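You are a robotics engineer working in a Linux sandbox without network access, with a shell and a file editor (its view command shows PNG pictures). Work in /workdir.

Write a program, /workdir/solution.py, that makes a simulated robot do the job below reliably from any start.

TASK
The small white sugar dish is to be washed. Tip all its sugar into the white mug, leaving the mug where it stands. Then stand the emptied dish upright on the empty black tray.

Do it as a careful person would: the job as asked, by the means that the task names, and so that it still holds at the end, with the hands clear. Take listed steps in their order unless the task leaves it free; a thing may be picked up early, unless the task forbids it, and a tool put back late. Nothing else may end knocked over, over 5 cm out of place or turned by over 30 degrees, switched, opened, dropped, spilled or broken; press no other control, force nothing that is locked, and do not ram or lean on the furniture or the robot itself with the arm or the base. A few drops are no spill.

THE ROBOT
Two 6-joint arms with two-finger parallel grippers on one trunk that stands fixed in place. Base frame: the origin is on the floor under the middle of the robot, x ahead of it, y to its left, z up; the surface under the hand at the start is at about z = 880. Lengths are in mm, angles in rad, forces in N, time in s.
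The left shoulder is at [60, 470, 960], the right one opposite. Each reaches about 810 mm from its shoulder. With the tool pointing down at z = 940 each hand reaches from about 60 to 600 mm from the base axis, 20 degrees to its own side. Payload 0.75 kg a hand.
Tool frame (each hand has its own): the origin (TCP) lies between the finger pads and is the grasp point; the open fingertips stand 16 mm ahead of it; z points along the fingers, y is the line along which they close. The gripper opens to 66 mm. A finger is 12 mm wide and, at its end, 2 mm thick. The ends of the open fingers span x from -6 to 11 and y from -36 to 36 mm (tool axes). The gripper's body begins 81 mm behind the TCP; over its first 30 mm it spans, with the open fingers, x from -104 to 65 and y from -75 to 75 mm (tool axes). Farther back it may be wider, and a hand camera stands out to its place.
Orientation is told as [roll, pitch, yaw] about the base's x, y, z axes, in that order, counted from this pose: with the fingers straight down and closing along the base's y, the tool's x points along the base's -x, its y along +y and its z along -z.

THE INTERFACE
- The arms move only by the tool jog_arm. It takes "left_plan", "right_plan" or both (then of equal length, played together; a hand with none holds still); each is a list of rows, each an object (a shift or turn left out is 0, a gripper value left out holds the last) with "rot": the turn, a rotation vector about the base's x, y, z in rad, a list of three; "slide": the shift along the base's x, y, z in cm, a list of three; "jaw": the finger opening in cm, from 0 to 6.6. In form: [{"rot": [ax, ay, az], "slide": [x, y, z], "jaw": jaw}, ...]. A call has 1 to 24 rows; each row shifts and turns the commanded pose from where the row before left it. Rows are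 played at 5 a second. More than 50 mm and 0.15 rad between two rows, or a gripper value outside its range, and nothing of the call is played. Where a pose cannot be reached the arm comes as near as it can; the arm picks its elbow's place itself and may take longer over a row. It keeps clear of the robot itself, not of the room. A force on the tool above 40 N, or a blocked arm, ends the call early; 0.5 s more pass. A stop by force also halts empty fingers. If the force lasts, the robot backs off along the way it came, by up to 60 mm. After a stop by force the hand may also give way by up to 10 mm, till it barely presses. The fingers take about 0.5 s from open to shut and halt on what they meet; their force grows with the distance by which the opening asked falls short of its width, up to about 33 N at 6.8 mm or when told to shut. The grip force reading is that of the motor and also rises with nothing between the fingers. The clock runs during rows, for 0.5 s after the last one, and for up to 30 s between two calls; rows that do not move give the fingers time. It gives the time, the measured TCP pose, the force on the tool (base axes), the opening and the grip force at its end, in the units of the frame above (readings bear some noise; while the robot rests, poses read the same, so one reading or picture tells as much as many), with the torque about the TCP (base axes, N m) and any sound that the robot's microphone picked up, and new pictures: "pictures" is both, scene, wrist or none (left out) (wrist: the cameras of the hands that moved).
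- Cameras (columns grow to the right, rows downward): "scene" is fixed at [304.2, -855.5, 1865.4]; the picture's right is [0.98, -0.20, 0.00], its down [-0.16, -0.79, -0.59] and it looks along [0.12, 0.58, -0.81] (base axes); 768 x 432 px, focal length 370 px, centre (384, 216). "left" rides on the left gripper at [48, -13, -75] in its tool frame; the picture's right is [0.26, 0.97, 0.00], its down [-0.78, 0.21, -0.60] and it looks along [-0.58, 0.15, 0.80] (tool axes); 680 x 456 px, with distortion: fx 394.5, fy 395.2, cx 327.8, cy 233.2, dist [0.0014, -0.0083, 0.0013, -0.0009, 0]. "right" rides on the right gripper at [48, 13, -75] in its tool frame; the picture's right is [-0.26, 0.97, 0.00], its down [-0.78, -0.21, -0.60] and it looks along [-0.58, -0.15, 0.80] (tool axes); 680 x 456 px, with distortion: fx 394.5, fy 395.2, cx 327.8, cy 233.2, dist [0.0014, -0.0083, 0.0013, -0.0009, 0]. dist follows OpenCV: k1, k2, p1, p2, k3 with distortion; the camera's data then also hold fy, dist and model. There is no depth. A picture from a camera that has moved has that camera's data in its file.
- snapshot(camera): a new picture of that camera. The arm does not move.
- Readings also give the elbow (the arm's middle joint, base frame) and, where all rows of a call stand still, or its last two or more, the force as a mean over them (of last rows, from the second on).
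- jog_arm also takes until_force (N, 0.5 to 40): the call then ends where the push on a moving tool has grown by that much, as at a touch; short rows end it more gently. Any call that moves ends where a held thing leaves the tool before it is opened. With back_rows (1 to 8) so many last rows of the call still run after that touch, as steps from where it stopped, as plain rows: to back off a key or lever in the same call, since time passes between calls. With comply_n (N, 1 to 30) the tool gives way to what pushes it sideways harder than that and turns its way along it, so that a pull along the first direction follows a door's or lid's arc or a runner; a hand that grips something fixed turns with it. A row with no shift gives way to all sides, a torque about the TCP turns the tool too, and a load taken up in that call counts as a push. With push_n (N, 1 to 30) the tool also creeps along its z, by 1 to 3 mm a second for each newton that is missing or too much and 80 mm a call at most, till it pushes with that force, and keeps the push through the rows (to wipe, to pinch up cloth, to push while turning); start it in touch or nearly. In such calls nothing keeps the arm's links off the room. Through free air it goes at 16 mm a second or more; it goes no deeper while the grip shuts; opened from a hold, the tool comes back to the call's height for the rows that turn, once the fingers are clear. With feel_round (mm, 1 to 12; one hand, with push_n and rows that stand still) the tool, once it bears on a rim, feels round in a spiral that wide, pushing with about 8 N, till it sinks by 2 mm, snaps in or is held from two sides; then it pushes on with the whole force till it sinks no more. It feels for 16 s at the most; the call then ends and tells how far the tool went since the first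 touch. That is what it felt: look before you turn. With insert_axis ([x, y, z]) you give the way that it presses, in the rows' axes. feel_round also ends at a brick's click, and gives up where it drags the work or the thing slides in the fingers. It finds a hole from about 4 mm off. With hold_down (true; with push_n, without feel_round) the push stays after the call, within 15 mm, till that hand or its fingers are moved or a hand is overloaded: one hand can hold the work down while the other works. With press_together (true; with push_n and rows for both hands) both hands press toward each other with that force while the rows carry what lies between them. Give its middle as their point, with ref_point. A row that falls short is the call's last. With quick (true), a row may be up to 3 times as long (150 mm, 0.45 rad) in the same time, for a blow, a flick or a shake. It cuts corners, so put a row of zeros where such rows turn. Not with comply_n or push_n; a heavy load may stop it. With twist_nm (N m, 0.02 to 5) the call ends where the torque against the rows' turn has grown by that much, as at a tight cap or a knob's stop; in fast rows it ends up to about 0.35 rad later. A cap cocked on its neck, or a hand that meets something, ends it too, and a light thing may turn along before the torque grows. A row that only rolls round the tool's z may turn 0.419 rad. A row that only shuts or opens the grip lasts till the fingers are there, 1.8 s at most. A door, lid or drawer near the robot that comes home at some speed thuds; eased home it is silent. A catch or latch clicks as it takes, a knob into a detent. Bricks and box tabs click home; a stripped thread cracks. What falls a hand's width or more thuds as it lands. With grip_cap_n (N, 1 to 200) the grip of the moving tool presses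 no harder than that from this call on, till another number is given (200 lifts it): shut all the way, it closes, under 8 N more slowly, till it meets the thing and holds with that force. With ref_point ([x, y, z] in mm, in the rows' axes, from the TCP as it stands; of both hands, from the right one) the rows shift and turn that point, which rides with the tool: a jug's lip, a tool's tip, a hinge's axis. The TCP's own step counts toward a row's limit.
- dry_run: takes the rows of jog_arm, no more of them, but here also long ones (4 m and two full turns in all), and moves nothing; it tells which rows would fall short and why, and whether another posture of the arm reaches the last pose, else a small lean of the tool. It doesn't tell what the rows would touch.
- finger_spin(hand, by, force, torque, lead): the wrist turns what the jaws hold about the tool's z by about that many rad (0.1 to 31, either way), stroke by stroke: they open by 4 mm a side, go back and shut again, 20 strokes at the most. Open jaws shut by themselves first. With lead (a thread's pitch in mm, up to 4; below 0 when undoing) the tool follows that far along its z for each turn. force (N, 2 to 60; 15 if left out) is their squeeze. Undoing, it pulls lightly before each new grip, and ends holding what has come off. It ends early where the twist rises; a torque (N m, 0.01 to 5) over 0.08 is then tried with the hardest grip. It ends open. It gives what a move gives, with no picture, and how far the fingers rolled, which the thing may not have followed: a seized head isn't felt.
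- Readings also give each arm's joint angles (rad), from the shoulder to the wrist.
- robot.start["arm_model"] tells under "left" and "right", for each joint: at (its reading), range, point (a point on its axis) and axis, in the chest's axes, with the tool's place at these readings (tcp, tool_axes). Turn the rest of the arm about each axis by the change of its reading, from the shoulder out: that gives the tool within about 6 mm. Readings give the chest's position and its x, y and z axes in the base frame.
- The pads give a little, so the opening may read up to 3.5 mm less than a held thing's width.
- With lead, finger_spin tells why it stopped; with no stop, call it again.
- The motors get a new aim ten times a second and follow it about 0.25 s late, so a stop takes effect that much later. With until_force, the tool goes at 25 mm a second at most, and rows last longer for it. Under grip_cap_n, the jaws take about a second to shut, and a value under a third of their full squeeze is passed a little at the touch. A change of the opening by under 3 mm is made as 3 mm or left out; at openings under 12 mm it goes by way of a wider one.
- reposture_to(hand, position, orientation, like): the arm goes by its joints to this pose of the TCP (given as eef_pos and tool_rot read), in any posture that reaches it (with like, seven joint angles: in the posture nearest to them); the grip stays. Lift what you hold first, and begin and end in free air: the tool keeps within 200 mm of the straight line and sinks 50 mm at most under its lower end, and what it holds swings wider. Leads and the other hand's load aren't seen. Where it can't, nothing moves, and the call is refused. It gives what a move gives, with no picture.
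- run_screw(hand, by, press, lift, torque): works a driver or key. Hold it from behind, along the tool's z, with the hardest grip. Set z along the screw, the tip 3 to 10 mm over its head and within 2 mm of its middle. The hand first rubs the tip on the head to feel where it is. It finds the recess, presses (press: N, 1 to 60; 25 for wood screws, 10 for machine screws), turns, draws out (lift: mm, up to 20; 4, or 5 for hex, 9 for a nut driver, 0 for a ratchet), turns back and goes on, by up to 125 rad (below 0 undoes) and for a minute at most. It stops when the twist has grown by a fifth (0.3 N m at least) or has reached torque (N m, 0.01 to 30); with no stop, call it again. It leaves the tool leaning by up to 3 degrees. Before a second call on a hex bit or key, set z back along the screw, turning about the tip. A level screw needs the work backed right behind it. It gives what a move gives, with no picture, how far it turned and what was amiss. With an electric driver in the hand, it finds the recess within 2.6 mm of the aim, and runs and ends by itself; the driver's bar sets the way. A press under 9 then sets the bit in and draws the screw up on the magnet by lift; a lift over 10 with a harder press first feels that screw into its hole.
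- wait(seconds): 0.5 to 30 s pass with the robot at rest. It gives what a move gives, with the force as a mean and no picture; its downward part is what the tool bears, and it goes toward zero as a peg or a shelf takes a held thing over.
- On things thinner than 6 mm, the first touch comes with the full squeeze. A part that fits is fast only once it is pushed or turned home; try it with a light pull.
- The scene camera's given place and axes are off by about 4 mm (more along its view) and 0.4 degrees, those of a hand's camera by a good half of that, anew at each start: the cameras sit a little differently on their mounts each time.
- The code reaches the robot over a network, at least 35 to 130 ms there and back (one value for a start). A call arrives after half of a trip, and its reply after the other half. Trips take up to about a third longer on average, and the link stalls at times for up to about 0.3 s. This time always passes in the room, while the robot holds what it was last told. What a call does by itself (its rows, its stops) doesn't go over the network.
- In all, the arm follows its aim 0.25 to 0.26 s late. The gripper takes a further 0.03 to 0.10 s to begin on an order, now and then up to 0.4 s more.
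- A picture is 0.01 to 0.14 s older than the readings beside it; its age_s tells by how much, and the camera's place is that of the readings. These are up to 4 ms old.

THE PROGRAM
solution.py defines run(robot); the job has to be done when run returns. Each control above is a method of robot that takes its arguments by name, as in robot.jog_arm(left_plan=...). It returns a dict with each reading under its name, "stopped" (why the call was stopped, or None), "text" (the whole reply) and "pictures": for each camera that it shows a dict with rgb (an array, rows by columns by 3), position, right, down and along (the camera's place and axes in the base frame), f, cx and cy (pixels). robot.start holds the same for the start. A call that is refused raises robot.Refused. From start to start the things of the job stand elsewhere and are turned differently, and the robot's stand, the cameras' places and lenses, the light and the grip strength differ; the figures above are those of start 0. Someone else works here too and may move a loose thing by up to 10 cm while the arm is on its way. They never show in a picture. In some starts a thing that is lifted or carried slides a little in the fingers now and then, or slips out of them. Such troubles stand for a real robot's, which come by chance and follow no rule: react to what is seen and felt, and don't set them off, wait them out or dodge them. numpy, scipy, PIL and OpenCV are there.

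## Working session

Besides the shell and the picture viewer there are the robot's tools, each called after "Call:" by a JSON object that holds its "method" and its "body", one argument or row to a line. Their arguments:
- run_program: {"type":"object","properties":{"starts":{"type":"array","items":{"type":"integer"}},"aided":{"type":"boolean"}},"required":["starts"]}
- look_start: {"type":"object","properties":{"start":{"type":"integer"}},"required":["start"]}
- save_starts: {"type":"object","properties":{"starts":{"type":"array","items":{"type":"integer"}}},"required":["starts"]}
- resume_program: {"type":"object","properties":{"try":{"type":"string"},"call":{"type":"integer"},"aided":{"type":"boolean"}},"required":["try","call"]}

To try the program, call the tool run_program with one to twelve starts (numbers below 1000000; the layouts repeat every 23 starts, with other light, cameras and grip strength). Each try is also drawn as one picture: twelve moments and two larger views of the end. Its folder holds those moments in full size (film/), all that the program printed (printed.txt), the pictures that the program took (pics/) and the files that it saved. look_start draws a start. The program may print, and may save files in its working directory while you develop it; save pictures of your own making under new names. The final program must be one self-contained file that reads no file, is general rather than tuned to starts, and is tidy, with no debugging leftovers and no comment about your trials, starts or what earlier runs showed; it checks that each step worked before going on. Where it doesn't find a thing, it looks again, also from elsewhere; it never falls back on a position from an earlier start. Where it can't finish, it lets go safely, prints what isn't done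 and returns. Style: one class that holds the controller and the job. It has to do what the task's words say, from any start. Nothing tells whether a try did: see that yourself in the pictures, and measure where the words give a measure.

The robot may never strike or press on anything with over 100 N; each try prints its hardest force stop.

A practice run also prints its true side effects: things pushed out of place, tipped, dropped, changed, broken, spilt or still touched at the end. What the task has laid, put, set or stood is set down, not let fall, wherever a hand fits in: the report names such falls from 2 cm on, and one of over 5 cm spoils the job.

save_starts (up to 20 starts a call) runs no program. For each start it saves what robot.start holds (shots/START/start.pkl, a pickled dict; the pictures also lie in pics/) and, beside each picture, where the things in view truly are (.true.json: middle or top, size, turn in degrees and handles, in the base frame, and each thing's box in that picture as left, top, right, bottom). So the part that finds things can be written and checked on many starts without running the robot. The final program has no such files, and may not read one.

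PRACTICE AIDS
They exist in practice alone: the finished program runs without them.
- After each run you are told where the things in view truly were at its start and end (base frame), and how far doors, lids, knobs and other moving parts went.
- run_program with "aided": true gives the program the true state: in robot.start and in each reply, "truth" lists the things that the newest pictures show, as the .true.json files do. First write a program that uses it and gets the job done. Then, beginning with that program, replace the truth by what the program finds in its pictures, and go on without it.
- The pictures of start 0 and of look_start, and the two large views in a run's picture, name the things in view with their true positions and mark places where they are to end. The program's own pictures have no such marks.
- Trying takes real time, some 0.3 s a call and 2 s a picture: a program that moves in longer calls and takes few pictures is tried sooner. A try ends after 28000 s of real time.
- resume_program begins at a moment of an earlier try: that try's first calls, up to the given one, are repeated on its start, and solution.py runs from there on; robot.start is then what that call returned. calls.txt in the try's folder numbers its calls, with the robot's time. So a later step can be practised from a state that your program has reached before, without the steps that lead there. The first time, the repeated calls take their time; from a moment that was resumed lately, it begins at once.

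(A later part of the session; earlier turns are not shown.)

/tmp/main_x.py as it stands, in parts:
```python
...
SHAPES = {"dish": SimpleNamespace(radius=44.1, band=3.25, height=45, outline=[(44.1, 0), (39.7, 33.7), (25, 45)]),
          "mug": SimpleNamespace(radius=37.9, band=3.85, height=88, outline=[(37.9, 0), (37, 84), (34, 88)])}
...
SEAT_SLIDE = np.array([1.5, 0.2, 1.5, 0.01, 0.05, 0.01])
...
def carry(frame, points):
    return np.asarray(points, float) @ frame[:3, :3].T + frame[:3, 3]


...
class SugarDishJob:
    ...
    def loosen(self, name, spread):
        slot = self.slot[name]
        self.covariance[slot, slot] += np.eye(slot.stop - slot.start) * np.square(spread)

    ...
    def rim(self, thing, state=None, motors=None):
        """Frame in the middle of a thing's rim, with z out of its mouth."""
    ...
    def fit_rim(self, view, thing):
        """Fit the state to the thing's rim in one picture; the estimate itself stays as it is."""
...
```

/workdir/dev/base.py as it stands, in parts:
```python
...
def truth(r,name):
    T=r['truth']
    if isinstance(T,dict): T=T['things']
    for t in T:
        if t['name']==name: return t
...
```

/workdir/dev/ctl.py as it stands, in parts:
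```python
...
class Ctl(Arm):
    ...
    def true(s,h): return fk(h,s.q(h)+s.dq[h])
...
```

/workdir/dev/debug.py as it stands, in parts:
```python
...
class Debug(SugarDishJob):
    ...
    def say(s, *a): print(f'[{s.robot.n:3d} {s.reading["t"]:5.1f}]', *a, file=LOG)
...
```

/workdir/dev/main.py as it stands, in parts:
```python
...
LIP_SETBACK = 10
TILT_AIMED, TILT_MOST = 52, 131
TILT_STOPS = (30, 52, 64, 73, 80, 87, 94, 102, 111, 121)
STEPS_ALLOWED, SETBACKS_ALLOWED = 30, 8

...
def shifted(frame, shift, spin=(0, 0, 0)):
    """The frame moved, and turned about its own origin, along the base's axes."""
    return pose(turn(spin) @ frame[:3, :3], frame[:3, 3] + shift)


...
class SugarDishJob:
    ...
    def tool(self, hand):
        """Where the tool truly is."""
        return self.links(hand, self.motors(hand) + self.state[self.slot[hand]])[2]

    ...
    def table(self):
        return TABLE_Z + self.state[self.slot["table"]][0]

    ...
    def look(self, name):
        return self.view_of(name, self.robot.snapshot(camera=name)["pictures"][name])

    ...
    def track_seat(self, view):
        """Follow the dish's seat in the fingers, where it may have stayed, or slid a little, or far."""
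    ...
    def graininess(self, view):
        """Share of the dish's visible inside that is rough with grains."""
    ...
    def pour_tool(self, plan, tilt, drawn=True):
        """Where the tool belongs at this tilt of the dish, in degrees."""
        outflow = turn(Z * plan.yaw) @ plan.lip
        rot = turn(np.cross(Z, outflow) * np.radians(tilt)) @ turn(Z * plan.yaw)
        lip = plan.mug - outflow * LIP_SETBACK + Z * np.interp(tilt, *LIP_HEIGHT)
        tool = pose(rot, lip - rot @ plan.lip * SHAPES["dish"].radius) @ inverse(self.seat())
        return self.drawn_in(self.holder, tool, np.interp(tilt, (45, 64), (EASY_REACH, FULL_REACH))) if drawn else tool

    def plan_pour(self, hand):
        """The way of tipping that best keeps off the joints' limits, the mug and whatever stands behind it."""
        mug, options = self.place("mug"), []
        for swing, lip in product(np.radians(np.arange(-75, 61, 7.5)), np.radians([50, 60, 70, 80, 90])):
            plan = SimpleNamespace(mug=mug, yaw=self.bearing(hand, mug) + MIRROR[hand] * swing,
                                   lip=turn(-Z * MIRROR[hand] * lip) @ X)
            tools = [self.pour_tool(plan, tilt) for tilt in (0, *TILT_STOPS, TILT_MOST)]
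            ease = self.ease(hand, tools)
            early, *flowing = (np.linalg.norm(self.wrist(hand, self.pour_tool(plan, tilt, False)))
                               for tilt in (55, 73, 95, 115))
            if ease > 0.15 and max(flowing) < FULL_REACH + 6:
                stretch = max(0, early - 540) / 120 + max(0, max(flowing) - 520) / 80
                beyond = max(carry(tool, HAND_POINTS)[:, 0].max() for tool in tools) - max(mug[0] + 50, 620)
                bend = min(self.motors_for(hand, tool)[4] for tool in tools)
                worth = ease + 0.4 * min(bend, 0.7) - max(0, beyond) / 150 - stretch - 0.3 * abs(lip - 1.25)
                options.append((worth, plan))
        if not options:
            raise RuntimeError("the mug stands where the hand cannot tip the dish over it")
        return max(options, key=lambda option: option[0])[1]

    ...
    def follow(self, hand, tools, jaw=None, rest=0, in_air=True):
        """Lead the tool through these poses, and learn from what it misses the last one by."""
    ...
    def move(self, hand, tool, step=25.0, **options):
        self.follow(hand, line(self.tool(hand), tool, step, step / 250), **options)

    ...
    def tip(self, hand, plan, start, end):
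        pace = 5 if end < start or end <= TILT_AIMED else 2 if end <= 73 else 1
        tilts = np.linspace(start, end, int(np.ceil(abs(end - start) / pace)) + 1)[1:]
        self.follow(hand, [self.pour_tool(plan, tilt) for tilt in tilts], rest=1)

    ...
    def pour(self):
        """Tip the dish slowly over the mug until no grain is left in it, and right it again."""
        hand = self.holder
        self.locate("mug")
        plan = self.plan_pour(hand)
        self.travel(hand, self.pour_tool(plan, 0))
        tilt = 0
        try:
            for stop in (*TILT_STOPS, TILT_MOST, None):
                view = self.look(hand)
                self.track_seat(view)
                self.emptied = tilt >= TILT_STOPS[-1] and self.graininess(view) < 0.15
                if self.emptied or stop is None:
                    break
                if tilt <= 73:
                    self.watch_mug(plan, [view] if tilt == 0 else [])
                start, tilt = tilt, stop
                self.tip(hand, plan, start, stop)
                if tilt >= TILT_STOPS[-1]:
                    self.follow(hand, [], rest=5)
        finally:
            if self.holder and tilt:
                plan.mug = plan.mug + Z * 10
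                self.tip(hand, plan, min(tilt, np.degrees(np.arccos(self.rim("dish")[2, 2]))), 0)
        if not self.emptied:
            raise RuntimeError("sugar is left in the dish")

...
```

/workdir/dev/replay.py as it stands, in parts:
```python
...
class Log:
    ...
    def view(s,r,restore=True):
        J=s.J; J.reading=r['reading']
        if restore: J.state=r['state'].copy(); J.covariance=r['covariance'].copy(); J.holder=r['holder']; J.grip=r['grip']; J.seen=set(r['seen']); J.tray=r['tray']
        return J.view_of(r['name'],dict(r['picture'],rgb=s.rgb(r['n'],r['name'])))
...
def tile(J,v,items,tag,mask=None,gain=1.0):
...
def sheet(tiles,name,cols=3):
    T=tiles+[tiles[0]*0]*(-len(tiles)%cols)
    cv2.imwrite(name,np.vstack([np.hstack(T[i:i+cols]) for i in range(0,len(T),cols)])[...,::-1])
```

```bash
cd /workdir; cat > /tmp/t.py <<'E'
import sys,glob; sys.path.insert(0,'/workdir/dev'); sys.path.insert(0,'/tmp')
import main_x; sys.modules['main']=main_x
from replay import *
k=np.array([1,1,1,57.3,57.3,57.3])
cases=[('013_start36',71),('013_start35',103)]
tiles=[]
for d,n in cases:
  L=Log(d); r=min([r for r in L.rec if r['name']=='right' and r['holder']],key=lambda r:abs(r['n']-n))
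  for extra in ([],[(42.4,22)]):
    SHAPES['dish'].outline=[(44.1,0),*extra,(39.7,33.7),(25,45)]
    res=[]
    for dz,dr in product((0,3,6,9),(-5,-8)):
        v=L.view(r); J=L.J; J.state[J.slot['seat']]+=np.array([0,0,dz,0,dr,0])/k; J.loosen('seat',SEAT_SLIDE*0.7); f=J.fit_rim(v,'dish')
        J.state=f.state; rim=J.rim('dish',motors=v.motors); t=r['truth']['sugar dish']
        res.append((f.match,f))
        print('   ',extra,f.state[J.slot['seat']]*k,f.parts*100,'%.2f'%f.match,carry(rim,-Z*22.5)-t['centre'],'%.1f'%np.degrees(np.arccos(rim[2,2])),t['tilt'])
    f=max(res,key=lambda a:a[0])[1]
    tiles.append(cv2.resize(tile(J,v,[('dish',f.state,(255,0,0))],'',gain=1.4)[:240,:380],None,fx=2,fy=2))
sheet(tiles,'/tmp/a.png',2)
E
python /tmp/t.py
```

```text
    [] [  1.2   0.5   4.   -0.8 -23.9   1.6] [45. 75. 50.] 0.60 [ 6.7 -1.8  1.4] 11.4 7
    [] [  1.3   0.5   4.   -0.8 -24.1   1.5] [40. 75. 50.] 0.59 [ 6.7 -1.8  1.5] 11.5 7
    [] [  1.6   0.5   5.4  -1.3 -23.5   0.7] [40.  71.7 48.3] 0.57 [ 7.4 -1.9  0. ] 10.8 7
    [] [  1.7   0.4   5.2  -1.3 -23.7   0.7] [41.7 71.7 50. ] 0.58 [ 7.4 -1.9  0.2] 11.0 7
    [] [ -0.1   0.5   9.2  -1.6 -18.2   0.5] [28.3 20.  45. ] 0.34 [ 9.  -1.9 -3.3] 5.6 7
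    [] [  1.7   0.4   7.1  -2.1 -23.1   0.1] [30.  53.3 51.7] 0.49 [ 8.5 -1.9 -1.8] 10.3 7
    [] [ -0.9   0.5  13.2  -1.3 -17.3   0.7] [28.3 31.7 53.3] 0.40 [10.8 -2.2 -6.5] 4.7 7
    [] [ -0.8   0.5  13.2  -1.2 -17.7   0.7] [31.7 41.7 63.3] 0.50 [10.8 -2.2 -6.6] 5.0 7
    [(42.4, 22)] [  1.2   0.5   4.4  -1.  -23.9   1.5] [45.  76.7 58.3] 0.64 [ 6.9 -1.7  1.1] 11.3 7
    [(42.4, 22)] [  1.3   0.5   4.1  -1.  -24.1   1.4] [36.7 75.  56.7] 0.62 [ 6.9 -1.7  1.3] 11.5 7
    [(42.4, 22)] [  1.6   0.5   5.5  -1.4 -23.6   0.7] [40. 70. 50.] 0.57 [ 7.5 -1.8 -0.1] 10.9 7
    [(42.4, 22)] [  1.6   0.5   5.4  -1.4 -23.7   0.7] [40.  70.  51.7] 0.58 [ 7.5 -1.8  0. ] 11.0 7
    [(42.4, 22)] [ -0.2   0.5   9.3  -1.7 -18.2   0.5] [30.  16.7 46.7] 0.35 [ 9.1 -1.9 -3.4] 5.5 7
    [(42.4, 22)] [  3.2   0.3   7.3  -1.8 -19.3   0.4] [48.3 66.7 84.6] 0.72 [ 5.8 -2.6 -2.7] 6.6 7
    [(42.4, 22)] [ -0.8   0.5  13.3  -1.2 -17.6   0.7] [28.3 43.3 63.3] 0.50 [10.8 -2.2 -6.7] 4.9 7
    [(42.4, 22)] [ -0.9   0.5  13.1  -1.2 -17.6   0.7] [26.7 38.3 58.3] 0.45 [10.7 -2.2 -6.4] 4.9 7
    [] [  2.4   0.2   6.   -0.7 -25.4   1.3] [33.3 48.3 65.9] 0.54 [ 5.5 -2.6  5.5] 11.6 5
    [] [  1.6   0.3   7.2  -0.1 -25.2   2. ] [56.9 58.3 43.9] 0.56 [ 5.9 -2.6  4.8] 11.5 5
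    [] [  2.    0.4   9.5   0.4 -22.7   1.9] [76.3 65.  51.4] 0.68 [ 5.5 -2.9  2.7] 9.1 5
    [] [  2.    0.3   9.2   0.2 -23.3   1.7] [72.9 56.7 50. ] 0.63 [ 5.7 -2.9  2.9] 9.6 5
    [] [  2.6   0.3  10.3   0.1 -22.3   1.1] [84.5 73.3 48.5] 0.75 [ 5.7 -3.1  1.8] 8.6 5
    [] [  2.6   0.3  10.2   0.1 -22.5   1. ] [82.8 70.  48.5] 0.72 [ 5.7 -3.1  1.9] 8.8 5
    [] [  2.2   0.2  12.7  -0.8 -22.2   0.5] [58.3 71.7 36.1] 0.61 [ 7.5 -3.3 -0.7] 8.3 5
    [] [  2.5   0.2  12.1  -0.6 -22.3   0.4] [66.7 78.3 44.1] 0.68 [ 7.  -3.3 -0.1] 8.5 5
    [(42.4, 22)] [  2.    0.3   6.8  -0.3 -25.    1.8] [53.4 48.3 35.7] 0.49 [ 5.6 -2.6  5. ] 11.3 5
    [(42.4, 22)] [  1.8   0.3   7.1  -0.1 -25.    1.9] [53.4 56.7 48.8] 0.54 [ 5.8 -2.6  4.7] 11.3 5
    [(42.4, 22)] [  2.    0.4   9.5   0.2 -23.    1.8] [72.9 60.  42.1] 0.63 [ 5.7 -2.9  2.6] 9.4 5
    [(42.4, 22)] [  2.    0.3   9.3  -0.  -23.4   1.7] [71.2 60.  44.7] 0.63 [ 5.9 -2.8  2.7] 9.7 5
    [(42.4, 22)] [  2.4   0.3  10.5  -0.1 -22.8   1. ] [78.  66.7 44.7] 0.68 [ 6.2 -3.1  1.6] 9.0 5
    [(42.4, 22)] [  2.5   0.3  10.3  -0.1 -22.9   0.9] [76.3 68.3 40.5] 0.68 [ 6.1 -3.1  1.8] 9.2 5
    [(42.4, 22)] [  2.3   0.2  12.6  -0.7 -22.1   0.5] [60.  71.7 34.1] 0.61 [ 7.3 -3.3 -0.5] 8.3 5
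    [(42.4, 22)] [  2.4   0.2  12.2  -0.6 -22.3   0.4] [66.7 76.7 47.5] 0.68 [ 7.  -3.3 -0.1] 8.5 5
```

View /tmp/a.png

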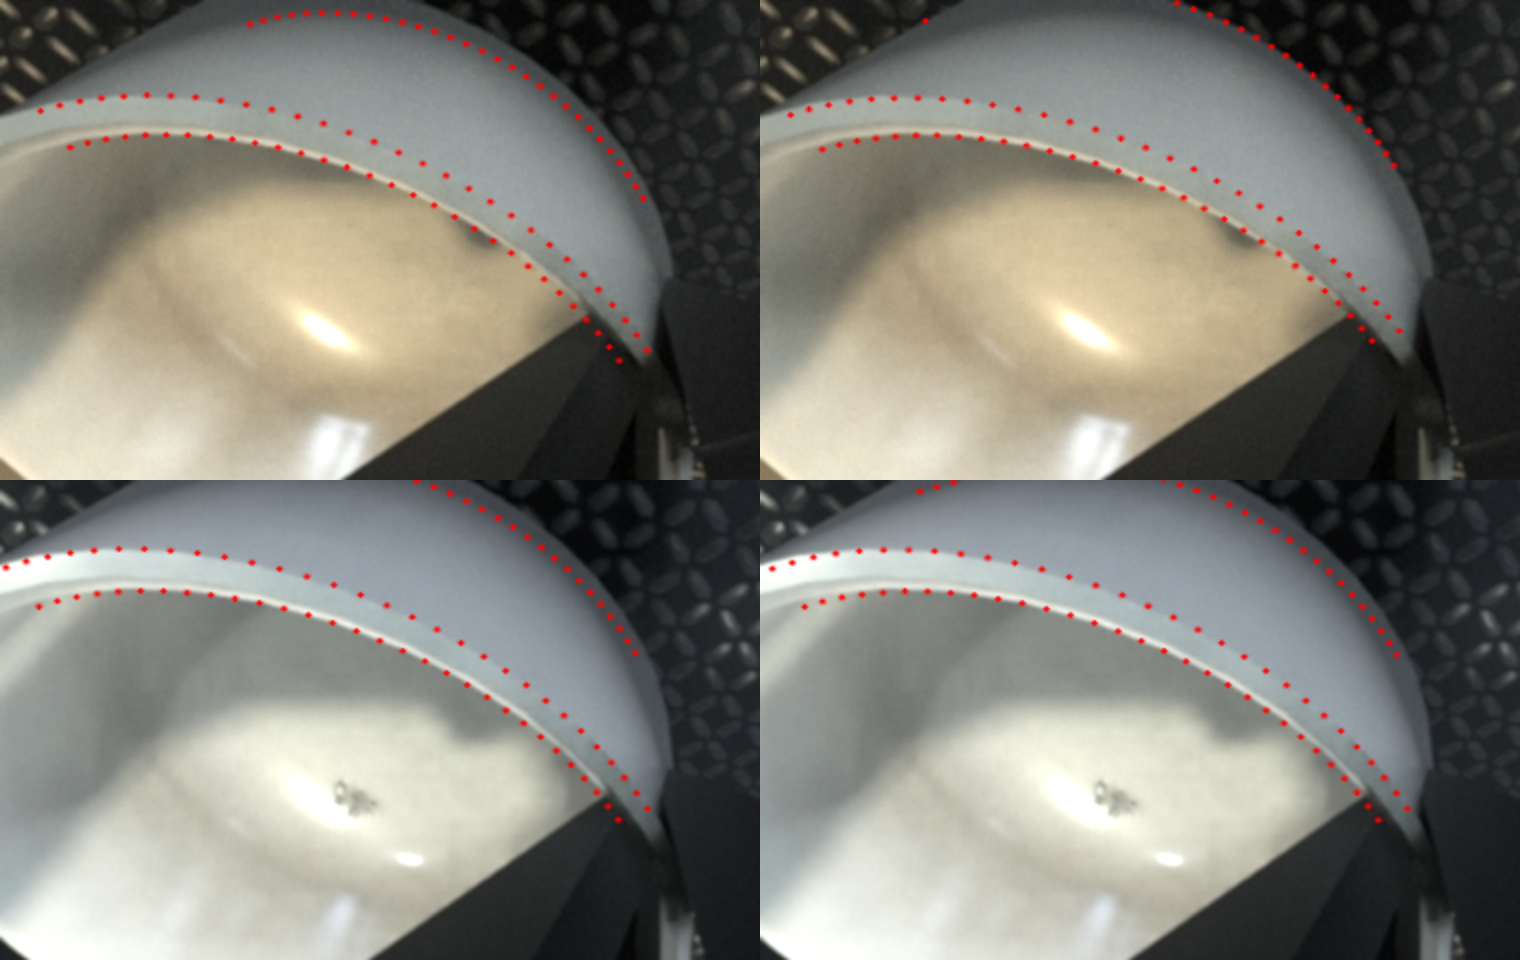

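```bash
cd /workdir; python - <<'E'
s=open('dev/main.py').read()
s=s.replace('''TILT_AIMED, TILT_MOST = 52, 131
TILT_STOPS = (30, 52, 64, 73, 80, 87, 94, 102, 111, 121)
''','''TILT_STOPS = (30, 52, 64, 73, 80, 87, 94, 102, 111, 121, 131)
TILT_BRISK, TILT_DRY = 52, 73  # up to the second, no sugar runs yet
''')
s=s.replace("for tilt in (0, *TILT_STOPS, TILT_MOST)]","for tilt in (0, *TILT_STOPS)]")
s=s.replace("pace = 5 if end < start or end <= TILT_AIMED else 2 if end <= 73 else 1","pace = 5 if end < start or end <= TILT_BRISK else 2 if end <= TILT_DRY else 1")
old=s[s.index("            for stop in (*TILT_STOPS, TILT_MOST, None):"):s.index("        finally:\n            if self.holder and tilt:")]
new='''            for stop in TILT_STOPS:
                view = self.look(hand)
                self.track_seat(view)
                if tilt <= TILT_DRY:
                    self.watch_mug(plan, [view] if tilt == 0 else [])
                start, tilt = tilt, stop
                self.tip(hand, plan, start, stop)
            self.follow(hand, [], rest=6)
            view = self.look(hand)
            self.track_seat(view)
            self.emptied = self.graininess(view) < 0.15
'''
s=s.replace(old,new)
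open('dev/main.py','w').write(s)
E
cat > dev/fake.py <<'E'


# ---- faked troubles ----
SCENARIO = {}
def fake_shift(s, thing):
    rng = np.random.default_rng(s.robot.n); a = rng.uniform(0, 6.28); d = rng.uniform(30, 100) * np.array([np.cos(a), np.sin(a), 0])
    if thing == 'tray': s.tray = shifted(s.tray, d)
    else: s.state[s.slot[thing]] += d
    s.robot.events.append(f'FAKE {thing} {d[:2]} @{s.robot.n}'); s.say('FAKE', thing, d); return d
class Fake(Debug):
    fired = False
    def due(s, name):
        if s.scenario == name and not s.fired: s.fired = True; return True
    def survey(s):
        super().survey()
        s.scenario = SCENARIOS[int(abs(s.robot.truth['mug']['yaw']) + s.robot.truth['mug']['centre'][0]) % len(SCENARIOS)] if not SCENARIO else SCENARIO.get(int(s.robot.truth['mug']['centre'][0]))
        print('scenario', s.scenario)
        if s.due('dish early'): fake_shift(s, 'dish')
        if s.due('mug early'): fake_shift(s, 'mug')
    def pick(s, hand):
        if s.due('dish pick'): fake_shift(s, 'dish')
        super().pick(hand)
        if s.due('slip'):
            s.robot.events.append(f'FAKE slip @{s.robot.n}'); s.move(hand, shifted(s.tool(hand), -Z * 12), 5, rest=1)
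            s.reading = s.robot.jog_arm(**{f'{hand}_plan': [{'jaw': 1.5}, {'slide': [0, 0, 2]}, {'slide': [0, 0, 2]}, {'slide': [0, 0, 0]}, {'jaw': 0}, {'jaw': 0}]}); s.arms[hand].command = shifted(s.arms[hand].command, Z * 40)
    def plan_pour(s, hand):
        if s.due('mug pour'): fake_shift(s, 'mug')
        return super().plan_pour(hand)
    def watch_mug(s, plan, close):
        if s.rim('dish')[2, 2] < 0.7 and s.due('mug tilted'):
            d = fake_shift(s, 'mug'); plan.mug = plan.mug + d; s.move(s.holder, s.pour_tool(plan, 52), 10, rest=2)
        super().watch_mug(plan, close)
    def tray_middle(s):
        m = super().tray_middle()
        return m + fake_shift(s, 'tray') if s.due('tray') else m
SCENARIOS = ['dish early', 'mug early', 'dish pick', 'slip', 'mug pour', 'mug tilted', 'tray']
SCENARIO.update(TABLE)
Debug = Fake
E
python - <<'E'
import json
sc=['dish pick','slip','mug pour','mug tilted','tray','dish early','mug early','dish pick','slip','mug pour','mug tilted','dish pick']
T={}
for n,s in zip(range(42,54),sc):
    t=[t for t in json.load(open(f'/workdir/shots/{n}/pics/000_scene.true.json'))['things'] if t['name']=='mug'][0]
    T[int(t['centre'][0])]=s
print(T,len(T)); open('/workdir/dev/table.py','w').write(f'\nTABLE = {T}\n')
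E
cat dev/main.py dev/debug.py dev/table.py dev/fake.py > solution.py; python -c "import solution"; rm -f log.txt
```

```text
{414: 'dish pick', 369: 'slip', 464: 'mug pour', 539: 'mug tilted', 506: 'tray', 400: 'dish early', 571: 'mug early', 491: 'dish pick', 474: 'slip', 432: 'mug pour', 601: 'mug tilted', 543: 'dish pick'} 12
```

Call:
{"method": "run_program", "body": {
  "starts": [42,43,44,45,46,47,48,49,50,51,52,53],
  "aided": true
}}

```text
start 42: the program ran to its end; ended at 175 s after 138 calls; force stops 0; side effects: none; picture: runs/014_start42/film.png
truly, at the start (base frame, mm): sugar dish middle [495.0, 118.0, 903.0], turned -87.0 degrees; mug middle [414.0, -136.0, 924.0], turned 54.0 degrees; black tray top [443.0, -449.0, 884.0], turned -113.0 degrees; serving tray middle [443.0, -449.0, 889.0], turned -113.0 degrees; kettle switch middle [634.0, 412.0, 918.0], turned to 0.0 degrees (shut 0.0, open 14.0)
truly, at the end (base frame, mm): sugar dish middle [444.0, -444.0, 906.0], turned -127.0 degrees; mug middle [414.0, -136.0, 924.0], turned 54.0 degrees; black tray top [443.0, -449.0, 884.0], turned -113.0 degrees; serving tray middle [443.0, -449.0, 889.0], turned -113.0 degrees
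truly, parts that move: kettle switch turns from 0 (shut) to 14 (open) degrees: 0 at the start, 0 to 0 on the way, 0 at the end; kettle lid turns from 0 (shut) to 82 (open) degrees: -0 at the start, -0 to -0 on the way, -0 at the end; top drawer slides from 0 (shut) to 370 (open) mm: 0 at the start, 0 to 0 on the way, 0 at the end
scenario dish pick
Setback: the dish or the mug is no longer where it stood.
Done: the sugar is in the mug and the dish stands on the black tray.
F 27; FAKE dish [44.9 46.9] @11; dish anew by left 64 @15; slide z2 r-6 @45; slide z3 r-4 @87

start 43: the program ran to its end; ended at 108 s after 89 calls; force stops 0; side effects: none; picture: runs/014_start43/film.png
truly, at the start (base frame, mm): sugar dish middle [306.0, 108.0, 903.0], turned 10.0 degrees; mug middle [369.0, -158.0, 924.0], turned 45.0 degrees; black tray top [378.0, -479.0, 884.0], turned 85.0 degrees; kettle switch middle [584.0, 462.0, 918.0], turned to 0.0 degrees (shut 0.0, open 14.0); serving tray middle [378.0, -479.0, 889.0], turned 85.0 degrees; kettle lid middle [681.0, 514.0, 1095.0], turned to -0.0 degrees (shut 0.0, open 82.0); kettle middle [680.0, 486.0, 994.0], turned -90.0 degrees
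truly, at the end (base frame, mm): sugar dish middle [384.0, -476.0, 906.0], turned -55.0 degrees; mug middle [369.0, -158.0, 924.0], turned 45.0 degrees; black tray top [378.0, -479.0, 884.0], turned 85.0 degrees; serving tray middle [378.0, -479.0, 889.0], turned 85.0 degrees
truly, parts that move: kettle switch turns from 0 (shut) to 14 (open) degrees: 0 at the start, 0 to 0 on the way, 0 at the end; kettle lid turns from 0 (shut) to 82 (open) degrees: -0 at the start, -0 to -0 on the way, -0 at the end; top drawer slides from 0 (shut) to 370 (open) mm: 0 at the start, 0 to 0 on the way, 0 at the end
scenario slip
Done: the sugar is in the mug and the dish stands on the black tray.
F 25; FAKE slip @29; seat lost @35; slide z11 r1 @39; seat lost @43; slide z4 r-3 @47

start 44: the program ran to its end; ended at 150 s after 126 calls; force stops 0; side effects: none; picture: runs/014_start44/film.png
truly, at the start (base frame, mm): sugar dish middle [447.0, 144.0, 903.0], turned 5.0 degrees; mug middle [464.0, -110.0, 924.0], turned -91.0 degrees; black tray top [412.0, -460.0, 884.0], turned -55.0 degrees; kettle switch middle [584.0, 462.0, 918.0], turned to 0.0 degrees (shut 0.0, open 14.0); kettle lid middle [681.0, 514.0, 1095.0], turned to -0.0 degrees (shut 0.0, open 82.0); kettle middle [680.0, 486.0, 994.0], turned -90.0 degrees
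truly, at the end (base frame, mm): sugar dish middle [423.0, -445.0, 906.0], turned -50.0 degrees; mug middle [464.0, -110.0, 924.0], turned -91.0 degrees; black tray top [412.0, -460.0, 884.0], turned -55.0 degrees; serving tray middle [412.0, -460.0, 889.0], turned -55.0 degrees
truly, parts that move: kettle switch turns from 0 (shut) to 14 (open) degrees: 0 at the start, 0 to 0 on the way, 0 at the end; kettle lid turns from 0 (shut) to 82 (open) degrees: -0 at the start, -0 to -0 on the way, -0 at the end; spray bottle trigger turns from 0 (shut) to 20 (open) degrees: -0 at the start, -0 to -0 on the way, -0 at the end
scenario mug pour
Setback: the mug has been moved.
Done: the sugar is in the mug and the dish stands on the black tray.
F 28; seat lost @21; seat lost @60; seat lost @62; FAKE mug [-92.5 -36.5] @63; slide z7 r-3 @66; mug anew by scene 99 @67; slide z-0 r-3 @113

start 45: the program ran to its end; ended at 123 s after 105 calls; force stops 0; side effects: none; picture: runs/014_start45/film.png
truly, at the start (base frame, mm): sugar dish middle [407.0, 77.0, 903.0], turned -65.0 degrees; mug middle [539.0, -162.0, 924.0], turned 167.0 degrees; black tray top [407.0, -507.0, 884.0], turned 25.0 degrees; kettle switch middle [583.0, 463.0, 918.0], turned to 0.0 degrees (shut 0.0, open 14.0); kettle middle [680.0, 487.0, 994.0], turned -90.0 degrees
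truly, at the end (base frame, mm): sugar dish middle [402.0, -503.0, 906.0], turned -125.0 degrees; mug middle [539.0, -162.0, 924.0], turned 167.0 degrees; black tray top [407.0, -507.0, 884.0], turned 25.0 degrees; serving tray middle [407.0, -507.0, 889.0], turned 25.0 degrees
truly, parts that move: kettle switch turns from 0 (shut) to 14 (open) degrees: 0 at the start, 0 to 0 on the way, 0 at the end; spray bottle trigger turns from 0 (shut) to 20 (open) degrees: -0 at the start, -0 to -0 on the way, -0 at the end
scenario mug tilted
Setback: the mug has been moved.
Done: the sugar is in the mug and the dish stands on the black tray.
F 34; FAKE mug [-10.1 -77.9] @40; mug anew by scene 79 @42; mug anew by left 1 @57

start 46: the program ran to its end; ended at 154 s after 124 calls; force stops 0; side effects: spilled 5 ml or g; something was spilt; picture: runs/014_start46/film.png
truly, at the start (base frame, mm): sugar dish middle [484.0, 147.0, 903.0], turned 118.0 degrees; mug middle [506.0, -192.0, 924.0], turned 153.0 degrees; black tray top [495.0, -514.0, 884.0], turned -13.0 degrees; kettle switch middle [634.0, 412.0, 918.0], turned to 0.0 degrees (shut 0.0, open 14.0); kettle lid middle [731.0, 464.0, 1095.0], turned to -0.0 degrees (shut 0.0, open 82.0); serving tray middle [495.0, -514.0, 889.0], turned -13.0 degrees
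truly, at the end (base frame, mm): sugar dish middle [494.0, -525.0, 906.0], turned 44.0 degrees; mug middle [506.0, -192.0, 924.0], turned 153.0 degrees; black tray top [495.0, -514.0, 884.0], turned -13.0 degrees; serving tray middle [495.0, -514.0, 889.0], turned -13.0 degrees
truly, parts that move: kettle switch turns from 0 (shut) to 14 (open) degrees: 0 at the start, 0 to 0 on the way, 0 at the end; kettle lid turns from 0 (shut) to 82 (open) degrees: -0 at the start, -0 to -0 on the way, -0 at the end; top drawer slides from 0 (shut) to 370 (open) mm: 0 at the start, 0 to 0 on the way, 0 at the end; spray bottle trigger turns from 0 (shut) to 20 (open) degrees: -0 at the start, -0 to -0 on the way, -0 at the end
scenario tray
Done: the sugar is in the mug and the dish stands on the black tray.
F 29; slide z5 r-4 @28; seat lost @69; slide z4 r-4 @73; FAKE tray [-64.4 -75.7] @105; seat lost @108; seat lost @113; seat lost @115

start 47: the program ran to its end; ended at 143 s after 114 calls; force stops 0; side effects: none; picture: runs/014_start47/film.png
truly, at the start (base frame, mm): sugar dish middle [386.0, -11.0, 903.0], turned 111.0 degrees; mug middle [400.0, -170.0, 924.0], turned -10.0 degrees; black tray top [449.0, -453.0, 884.0], turned -28.0 degrees; serving tray middle [449.0, -453.0, 889.0], turned -28.0 degrees; kettle switch middle [634.0, 412.0, 918.0], turned to 0.0 degrees (shut 0.0, open 14.0)
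truly, at the end (base frame, mm): sugar dish middle [464.0, -459.0, 906.0], turned 69.0 degrees; mug middle [400.0, -170.0, 924.0], turned -10.0 degrees; black tray top [449.0, -453.0, 884.0], turned -28.0 degrees; serving tray middle [449.0, -453.0, 889.0], turned -28.0 degrees
truly, parts that move: kettle switch turns from 0 (shut) to 14 (open) degrees: 0 at the start, 0 to 0 on the way, 0 at the end; top drawer slides from 0 (shut) to 370 (open) mm: 0 at the start, 0 to 0 on the way, 0 at the end
scenario dish early
Setback: the dish has slipped from the fingers.
Done: the sugar is in the mug and the dish stands on the black tray.
F 23; FAKE dish [-31.9 -37. ] @0; dish anew by scene 50 @1; seat lost @28; slide z-0 r-4 @63; slide z0 r-5 @102

start 48: the program ran to its end; ended at 151 s after 116 calls; force stops 0; side effects: none; picture: runs/014_start48/film.png
truly, at the start (base frame, mm): sugar dish middle [400.0, -34.0, 903.0], turned 82.0 degrees; mug middle [571.0, -58.0, 924.0], turned 174.0 degrees; black tray top [513.0, -309.0, 884.0], turned -11.0 degrees; kettle switch middle [633.0, 463.0, 918.0], turned to 0.0 degrees (shut 0.0, open 14.0); serving tray middle [513.0, -309.0, 889.0], turned -11.0 degrees
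truly, at the end (base frame, mm): sugar dish middle [504.0, -295.0, 906.0], turned 64.0 degrees; mug middle [571.0, -58.0, 924.0], turned 174.0 degrees; black tray top [513.0, -309.0, 884.0], turned -11.0 degrees; serving tray middle [513.0, -309.0, 889.0], turned -11.0 degrees
truly, parts that move: kettle switch turns from 0 (shut) to 14 (open) degrees: 0 at the start, 0 to 0 on the way, 0 at the end; top drawer slides from 0 (shut) to 370 (open) mm: 0 at the start, 0 to 0 on the way, 0 at the end; spray bottle trigger turns from 0 (shut) to 20 (open) degrees: -0 at the start, -0 to -0 on the way, -0 at the end
scenario mug early
Setback: the dish has slipped from the fingers.
Done: the sugar is in the mug and the dish stands on the black tray.
F 32; FAKE mug [-31.9 -37. ] @0; mug anew by scene 49 @3; slide z1 r-3 @69; slide z1 r-3 @89

start 49: the program ran to its end; ended at 135 s after 109 calls; force stops 0; side effects: none; picture: runs/014_start49/film.png
truly, at the start (base frame, mm): sugar dish middle [320.0, 34.0, 903.0], turned -79.0 degrees; mug middle [491.0, -140.0, 924.0], turned -152.0 degrees; black tray top [454.0, -433.0, 884.0], turned -120.0 degrees; kettle switch middle [584.0, 462.0, 918.0], turned to 0.0 degrees (shut 0.0, open 14.0); kettle middle [680.0, 486.0, 994.0], turned -90.0 degrees; serving tray middle [454.0, -433.0, 889.0], turned -120.0 degrees
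truly, at the end (base frame, mm): sugar dish middle [456.0, -426.0, 906.0], turned -123.0 degrees; mug middle [491.0, -140.0, 924.0], turned -152.0 degrees; black tray top [454.0, -433.0, 884.0], turned -120.0 degrees; serving tray middle [454.0, -433.0, 889.0], turned -120.0 degrees
truly, parts that move: kettle switch turns from 0 (shut) to 14 (open) degrees: 0 at the start, 0 to 0 on the way, 0 at the end; spray bottle trigger turns from 0 (shut) to 20 (open) degrees: -0 at the start, -0 to -0 on the way, -0 at the end
scenario dish pick
Setback: the dish or the mug is no longer where it stood.
Done: the sugar is in the mug and the dish stands on the black tray.
F 29; FAKE dish [-55.  -24.5] @16; dish anew by scene 60 @19; slide z-1 r-10 @96

start 50: the program ran to its end; ended at 111 s after 86 calls; force stops 0; side effects: none; picture: runs/014_start50/film.png
truly, at the start (base frame, mm): sugar dish middle [301.0, 10.0, 903.0], turned -70.0 degrees; mug middle [474.0, -172.0, 924.0], turned 150.0 degrees; black tray top [422.0, -531.0, 884.0], turned 171.0 degrees; kettle switch middle [584.0, 362.0, 918.0], turned to 0.0 degrees (shut 0.0, open 14.0); kettle lid middle [681.0, 414.0, 1095.0], turned to -0.0 degrees (shut 0.0, open 82.0); serving tray middle [422.0, -531.0, 889.0], turned 171.0 degrees; kettle middle [680.0, 386.0, 994.0], turned -90.0 degrees
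truly, at the end (base frame, mm): sugar dish middle [422.0, -531.0, 906.0], turned -148.0 degrees; mug middle [474.0, -172.0, 924.0], turned 150.0 degrees; black tray top [422.0, -531.0, 884.0], turned 171.0 degrees; serving tray middle [422.0, -531.0, 889.0], turned 171.0 degrees
truly, parts that move: kettle switch turns from 0 (shut) to 14 (open) degrees: 0 at the start, 0 to 0 on the way, 0 at the end; kettle lid turns from 0 (shut) to 82 (open) degrees: -0 at the start, -0 to -0 on the way, -0 at the end; top drawer slides from 0 (shut) to 370 (open) mm: 0 at the start, 0 to 0 on the way, 0 at the end; spray bottle trigger turns from 0 (shut) to 20 (open) degrees: -0 at the start, -0 to -0 on the way, -0 at the end
scenario slip
Done: the sugar is in the mug and the dish stands on the black tray.
F 30; FAKE slip @29; seat lost @35; slide z10 r-0 @39; slide z5 r-2 @43

start 51: the program ran to its end; ended at 158 s after 124 calls; force stops 0; side effects: something was spilt; picture: runs/014_start51/film.png
truly, at the start (base frame, mm): sugar dish middle [470.0, 189.0, 903.0], turned 152.0 degrees; mug middle [432.0, -153.0, 924.0], turned -98.0 degrees; black tray top [487.0, -468.0, 884.0], turned 99.0 degrees; kettle switch middle [634.0, 462.0, 918.0], turned to 0.0 degrees (shut 0.0, open 14.0)
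truly, at the end (base frame, mm): sugar dish middle [495.0, -462.0, 906.0], turned 78.0 degrees; mug middle [432.0, -153.0, 924.0], turned -98.0 degrees; black tray top [487.0, -468.0, 884.0], turned 99.0 degrees; serving tray middle [487.0, -468.0, 889.0], turned 99.0 degrees
truly, parts that move: kettle switch turns from 0 (shut) to 14 (open) degrees: 0 at the start, 0 to 0 on the way, 0 at the end; kettle lid turns from 0 (shut) to 82 (open) degrees: -0 at the start, -0 to -0 on the way, -0 at the end; top drawer slides from 0 (shut) to 370 (open) mm: 0 at the start, 0 to 0 on the way, 0 at the end
scenario mug pour
Setback: the mug has been moved.
Done: the sugar is in the mug and the dish stands on the black tray.
F 30; seat lost @27; seat lost @30; FAKE mug [ 62.4 -23.4] @64; slide z3 r-8 @67; mug anew by left 67 @69; slide z-1 r-6 @112

start 52: the program ran to its end; ended at 333 s after 246 calls; force stops 0; side effects: none; picture: runs/014_start52/film.png
truly, at the start (base frame, mm): sugar dish middle [370.0, 92.0, 903.0], turned 127.0 degrees; mug middle [601.0, -173.0, 924.0], turned 29.0 degrees; black tray top [417.0, -528.0, 884.0], turned -75.0 degrees; kettle switch middle [633.0, 413.0, 918.0], turned to 0.0 degrees (shut 0.0, open 14.0); serving tray middle [417.0, -528.0, 889.0], turned -75.0 degrees; kettle lid middle [731.0, 465.0, 1095.0], turned to -0.0 degrees (shut 0.0, open 82.0)
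truly, at the end (base frame, mm): sugar dish middle [370.0, 92.0, 903.0], turned 127.0 degrees; mug middle [601.0, -173.0, 924.0], turned 29.0 degrees; black tray top [417.0, -528.0, 884.0], turned -75.0 degrees; serving tray middle [417.0, -528.0, 889.0], turned -75.0 degrees
truly, parts that move: kettle switch turns from 0 (shut) to 14 (open) degrees: 0 at the start, 0 to 0 on the way, 0 at the end; kettle lid turns from 0 (shut) to 82 (open) degrees: -0 at the start, -0 to -0 on the way, -0 at the end; top drawer slides from 0 (shut) to 370 (open) mm: 0 at the start, 0 to 0 on the way, 0 at the end; spray bottle trigger turns from 0 (shut) to 20 (open) degrees: -0 at the start, -0 to -0 on the way, -0 at the end
scenario mug tilted
Setback: the dish or the mug is no longer where it stood.
Setback: the dish or the mug is no longer where it stood.
Setback: the dish or the mug is no longer where it stood.
Setback: the dish or the mug is no longer where it stood.
Setback: the dish or the mug is no longer where it stood.
Setback: the dish or the mug is no longer where it stood.
Setback: the dish or the mug is no longer where it stood.
Setback: the dish or the mug is no longer where it stood.
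Setback: the dish or the mug is no longer where it stood.
Not done: the sugar is not all in the mug and the dish does not stand on the black tray.
F 30;

start 53: the program ran to its end; ended at 134 s after 105 calls; force stops 0; side effects: none; picture: runs/014_start53/film.png
truly, at the start (base frame, mm): sugar dish middle [383.0, 12.0, 903.0], turned 92.0 degrees; mug middle [543.0, -113.0, 924.0], turned -47.0 degrees; black tray top [477.0, -431.0, 884.0], turned 142.0 degrees; kettle switch middle [633.0, 463.0, 918.0], turned to 0.0 degrees (shut 0.0, open 14.0); serving tray middle [477.0, -431.0, 889.0], turned 142.0 degrees
truly, at the end (base frame, mm): sugar dish middle [489.0, -427.0, 906.0], turned 50.0 degrees; mug middle [543.0, -113.0, 924.0], turned -47.0 degrees; black tray top [477.0, -431.0, 884.0], turned 142.0 degrees; serving tray middle [477.0, -431.0, 889.0], turned 142.0 degrees
truly, parts that move: kettle switch turns from 0 (shut) to 14 (open) degrees: 0 at the start, 0 to 0 on the way, 0 at the end; top drawer slides from 0 (shut) to 370 (open) mm: 0 at the start, 0 to 0 on the way, 0 at the end; spray bottle trigger turns from 0 (shut) to 20 (open) degrees: -0 at the start, -0 to -0 on the way, -0 at the end
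scenario dish pick
Setback: the dish or the mug is no longer where it stood.
Done: the sugar is in the mug and the dish stands on the black tray.
F 30; FAKE dish [-55.  -24.5] @16; dish anew by scene 60 @19; seat lost @54; slide z8 r-6 @58; slide z-2 r-4 @66; slide z1 r-3 @93
```

```bash
cd /workdir; sed -n 1,62p runs/014_start52/log.txt | cut -c1-190 | grep -v "right n\|left n"
```

```text
[  0   0.0] survey
[  0   0.0]   #0 scene mug anew OK  ring0.88 ([88 97] s1.00 u0.2) [ 590.2 -178.2  968.1] err [4.1 3.  0.1] tilt 0.0/0
[  0   0.0]   #0 scene dish anew OK  ring0.89 ([91 66] s1.00 u0.2) [371.7  94.5 925.2] err [ 1.7  2.5 -0.3] tilt 0.0/0
[  0   0.0]   tray ['scene'] 0.96 [ 427.5 -522.2] [417.0, -528.0, 884.0]
[  0   0.0]   tray ['scene'] 0.35 [610.6 282.9] [417.0, -528.0, 884.0]
[  0   0.0] locate dish
[  1   0.0]   #1 scene dish OK  ([92 66] s1.00 u0.1) ring0.89 [371.6  95.1 925.2] err [ 1.6  3.1 -0.3] tilt 0.0/0
[  1   0.0] stand_by left
[  4   4.7]   #3 scene mug OK  ([89 97] s1.00 u0.1) [ 588.2 -174.8  968.2] err [2.1 6.4 0.2] tilt 0.0/0
[  4   4.7]   #4 left mug OK  ([98 79] s1.00 u1.1) ring0.85 [ 585.5 -171.3  968. ] err [-0.6  9.9 -0. ] tilt 0.0/0
[  4   4.7] inspect right mug
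[  7   8.8]   #6 scene mug OK  ([87 93] s1.00 u0.1) [ 585.3 -170.7  968. ] err [-0.8 10.5  0. ] tilt 0.0/0
[  7   8.8]   #7 right mug OK  ([ 88 100] s1.00 u0.9) [ 584.4 -174.   967.6] err [-1.7  7.3 -0.4] tilt 0.0/0
[ 10  13.9]   #9 scene mug OK  ([89 94] s1.00 u0.1) [ 584.2 -173.5  967.6] err [-1.9  7.8 -0.4] tilt 0.0/0
[ 10  13.9]   #10 right mug OK  ([ 97 100] s1.00 u0.8) [ 584.6 -172.1  967.7] err [-1.5  9.2 -0.3] tilt 0.0/0
[ 10  13.9] inspect right dish
[ 13  19.3]   #12 scene mug OK  ([86 93] s1.00 u0.2) [ 584.5 -171.7  967.7] err [-1.7  9.5 -0.3] tilt 0.0/0
[ 13  19.3]   #13 right dish --  ([62 55] s1.00 u2.2) [368.5  97.7 924.7] err [-1.5  5.7 -0.8] tilt 0.0/0
[ 13  19.3] locate dish
[ 16  19.3]   #16 right dish --  ([64 53] s1.00 u2.2) [368.5  97.7 924.7] err [-1.5  5.7 -0.8] tilt 0.0/0
[ 16  19.3] stand_by left
[ 17  22.7] stand_by right
[ 20  26.6]   #20 left dish OK  ([100  63] s1.00 u1.9) ring0.86 [372.1  92.8 925.9] err [2.1 0.8 0.4] tilt 0.0/0
[ 23  30.9]   #22 scene mug OK  ([92 99] s0.68 u0.1) [ 587.2 -177.   968.8] err [1.  4.3 0.8] tilt 0.0/0
[ 23  30.9]   #23 right dish OK  ([82 55] s1.00 u2.2) ring0.76 [374.1  91.2 925.6] err [ 4.1 -0.8  0.1] tilt 0.0/0
[ 26  34.0]   #25 scene mug OK  ([90 89] s1.00 u0.1) [ 590.  -178.   969.1] err [3.9 3.2 1.1] tilt 0.0/0
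[ 26  34.0]   #26 right dish OK  ([98 59] s1.00 u3.4) ring0.86 [371.1  88.6 927.7] err [ 1.1 -3.4  2.2] tilt 0.0/0
[ 26  34.0] pick right
[ 30  38.4]   #29 scene mug OK  ([87 92] s1.00 u0.1) [ 586.  -181.6  972.6] err [-0.1 -0.3  4.6] tilt 0.0/0
[ 30  38.4]   #30 right dish --  ([76 52] s0.89 u2.2) [371.   88.6 927.7] err [ 1.  -3.4  2.2] tilt 0.0/0
[ 30  38.4] SETBACK the dish or the mug is no longer where it stood
[ 30  38.4] locate dish
[ 32  38.4]   #32 left dish OK  ([97 67] s0.95 u0.9) ring0.84 [371.4  88.3 927.9] err [ 1.4 -3.7  2.4] tilt 0.0/0
[ 32  38.4] stand_by left
[ 35  41.6]   #34 scene mug OK  ([90 92] s1.00 u0.1) [ 586.1 -182.   972.8] err [-0.  -0.8  4.8] tilt 0.0/0
[ 35  41.6]   #35 left mug OK  ([79 97] s1.00 u0.3) ring0.84 [ 586.1 -182.   972.8] err [-0.1 -0.8  4.8] tilt 0.0/0
[ 35  41.6] inspect right mug
[ 39  47.1]   #38 scene mug OK  ([88 93] s1.00 u0.0) [ 586.  -182.1  972.8] err [-0.1 -0.8  4.8] tilt 0.0/0
[ 39  47.1]   #39 right mug OK  ([ 85 100] s1.00 u1.6) ring0.83 [ 586.8 -181.8  972.2] err [ 0.7 -0.6  4.2] tilt 0.0/0
[ 42  52.2]   #41 scene mug OK  ([87 92] s1.00 u0.0) [ 586.8 -181.8  972.2] err [ 0.6 -0.6  4.2] tilt 0.0/0
[ 42  52.2]   #42 right mug OK  ([ 95 100] s1.00 u0.4) [ 586.7 -181.9  972.1] err [ 0.6 -0.6  4.1] tilt 0.0/0
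[ 42  52.2] inspect right dish
[ 45  57.5]   #44 scene mug OK  ([85 93] s1.00 u0.1) ring0.89 [ 586.7 -181.9  972.1] err [ 0.5 -0.7  4.1] tilt 0.0/0
[ 45  57.5]   #45 right dish OK  ([92 41] s1.00 u3.4) ring0.75 [372.2  90.  928.4] err [ 2.2 -2.   2.9] tilt 0.0/0
[ 48  62.7]   #47 scene mug OK  ([93 96] s0.61 u0.0) [ 587.1 -181.7  974.3] err [ 0.9 -0.5  6.3] tilt 0.0/0
[ 48  62.7]   #48 right dish OK  ([96 59] s1.00 u1.6) ring0.87 [372.   90.  929.1] err [ 2.  -2.   3.6] tilt 0.0/0
```

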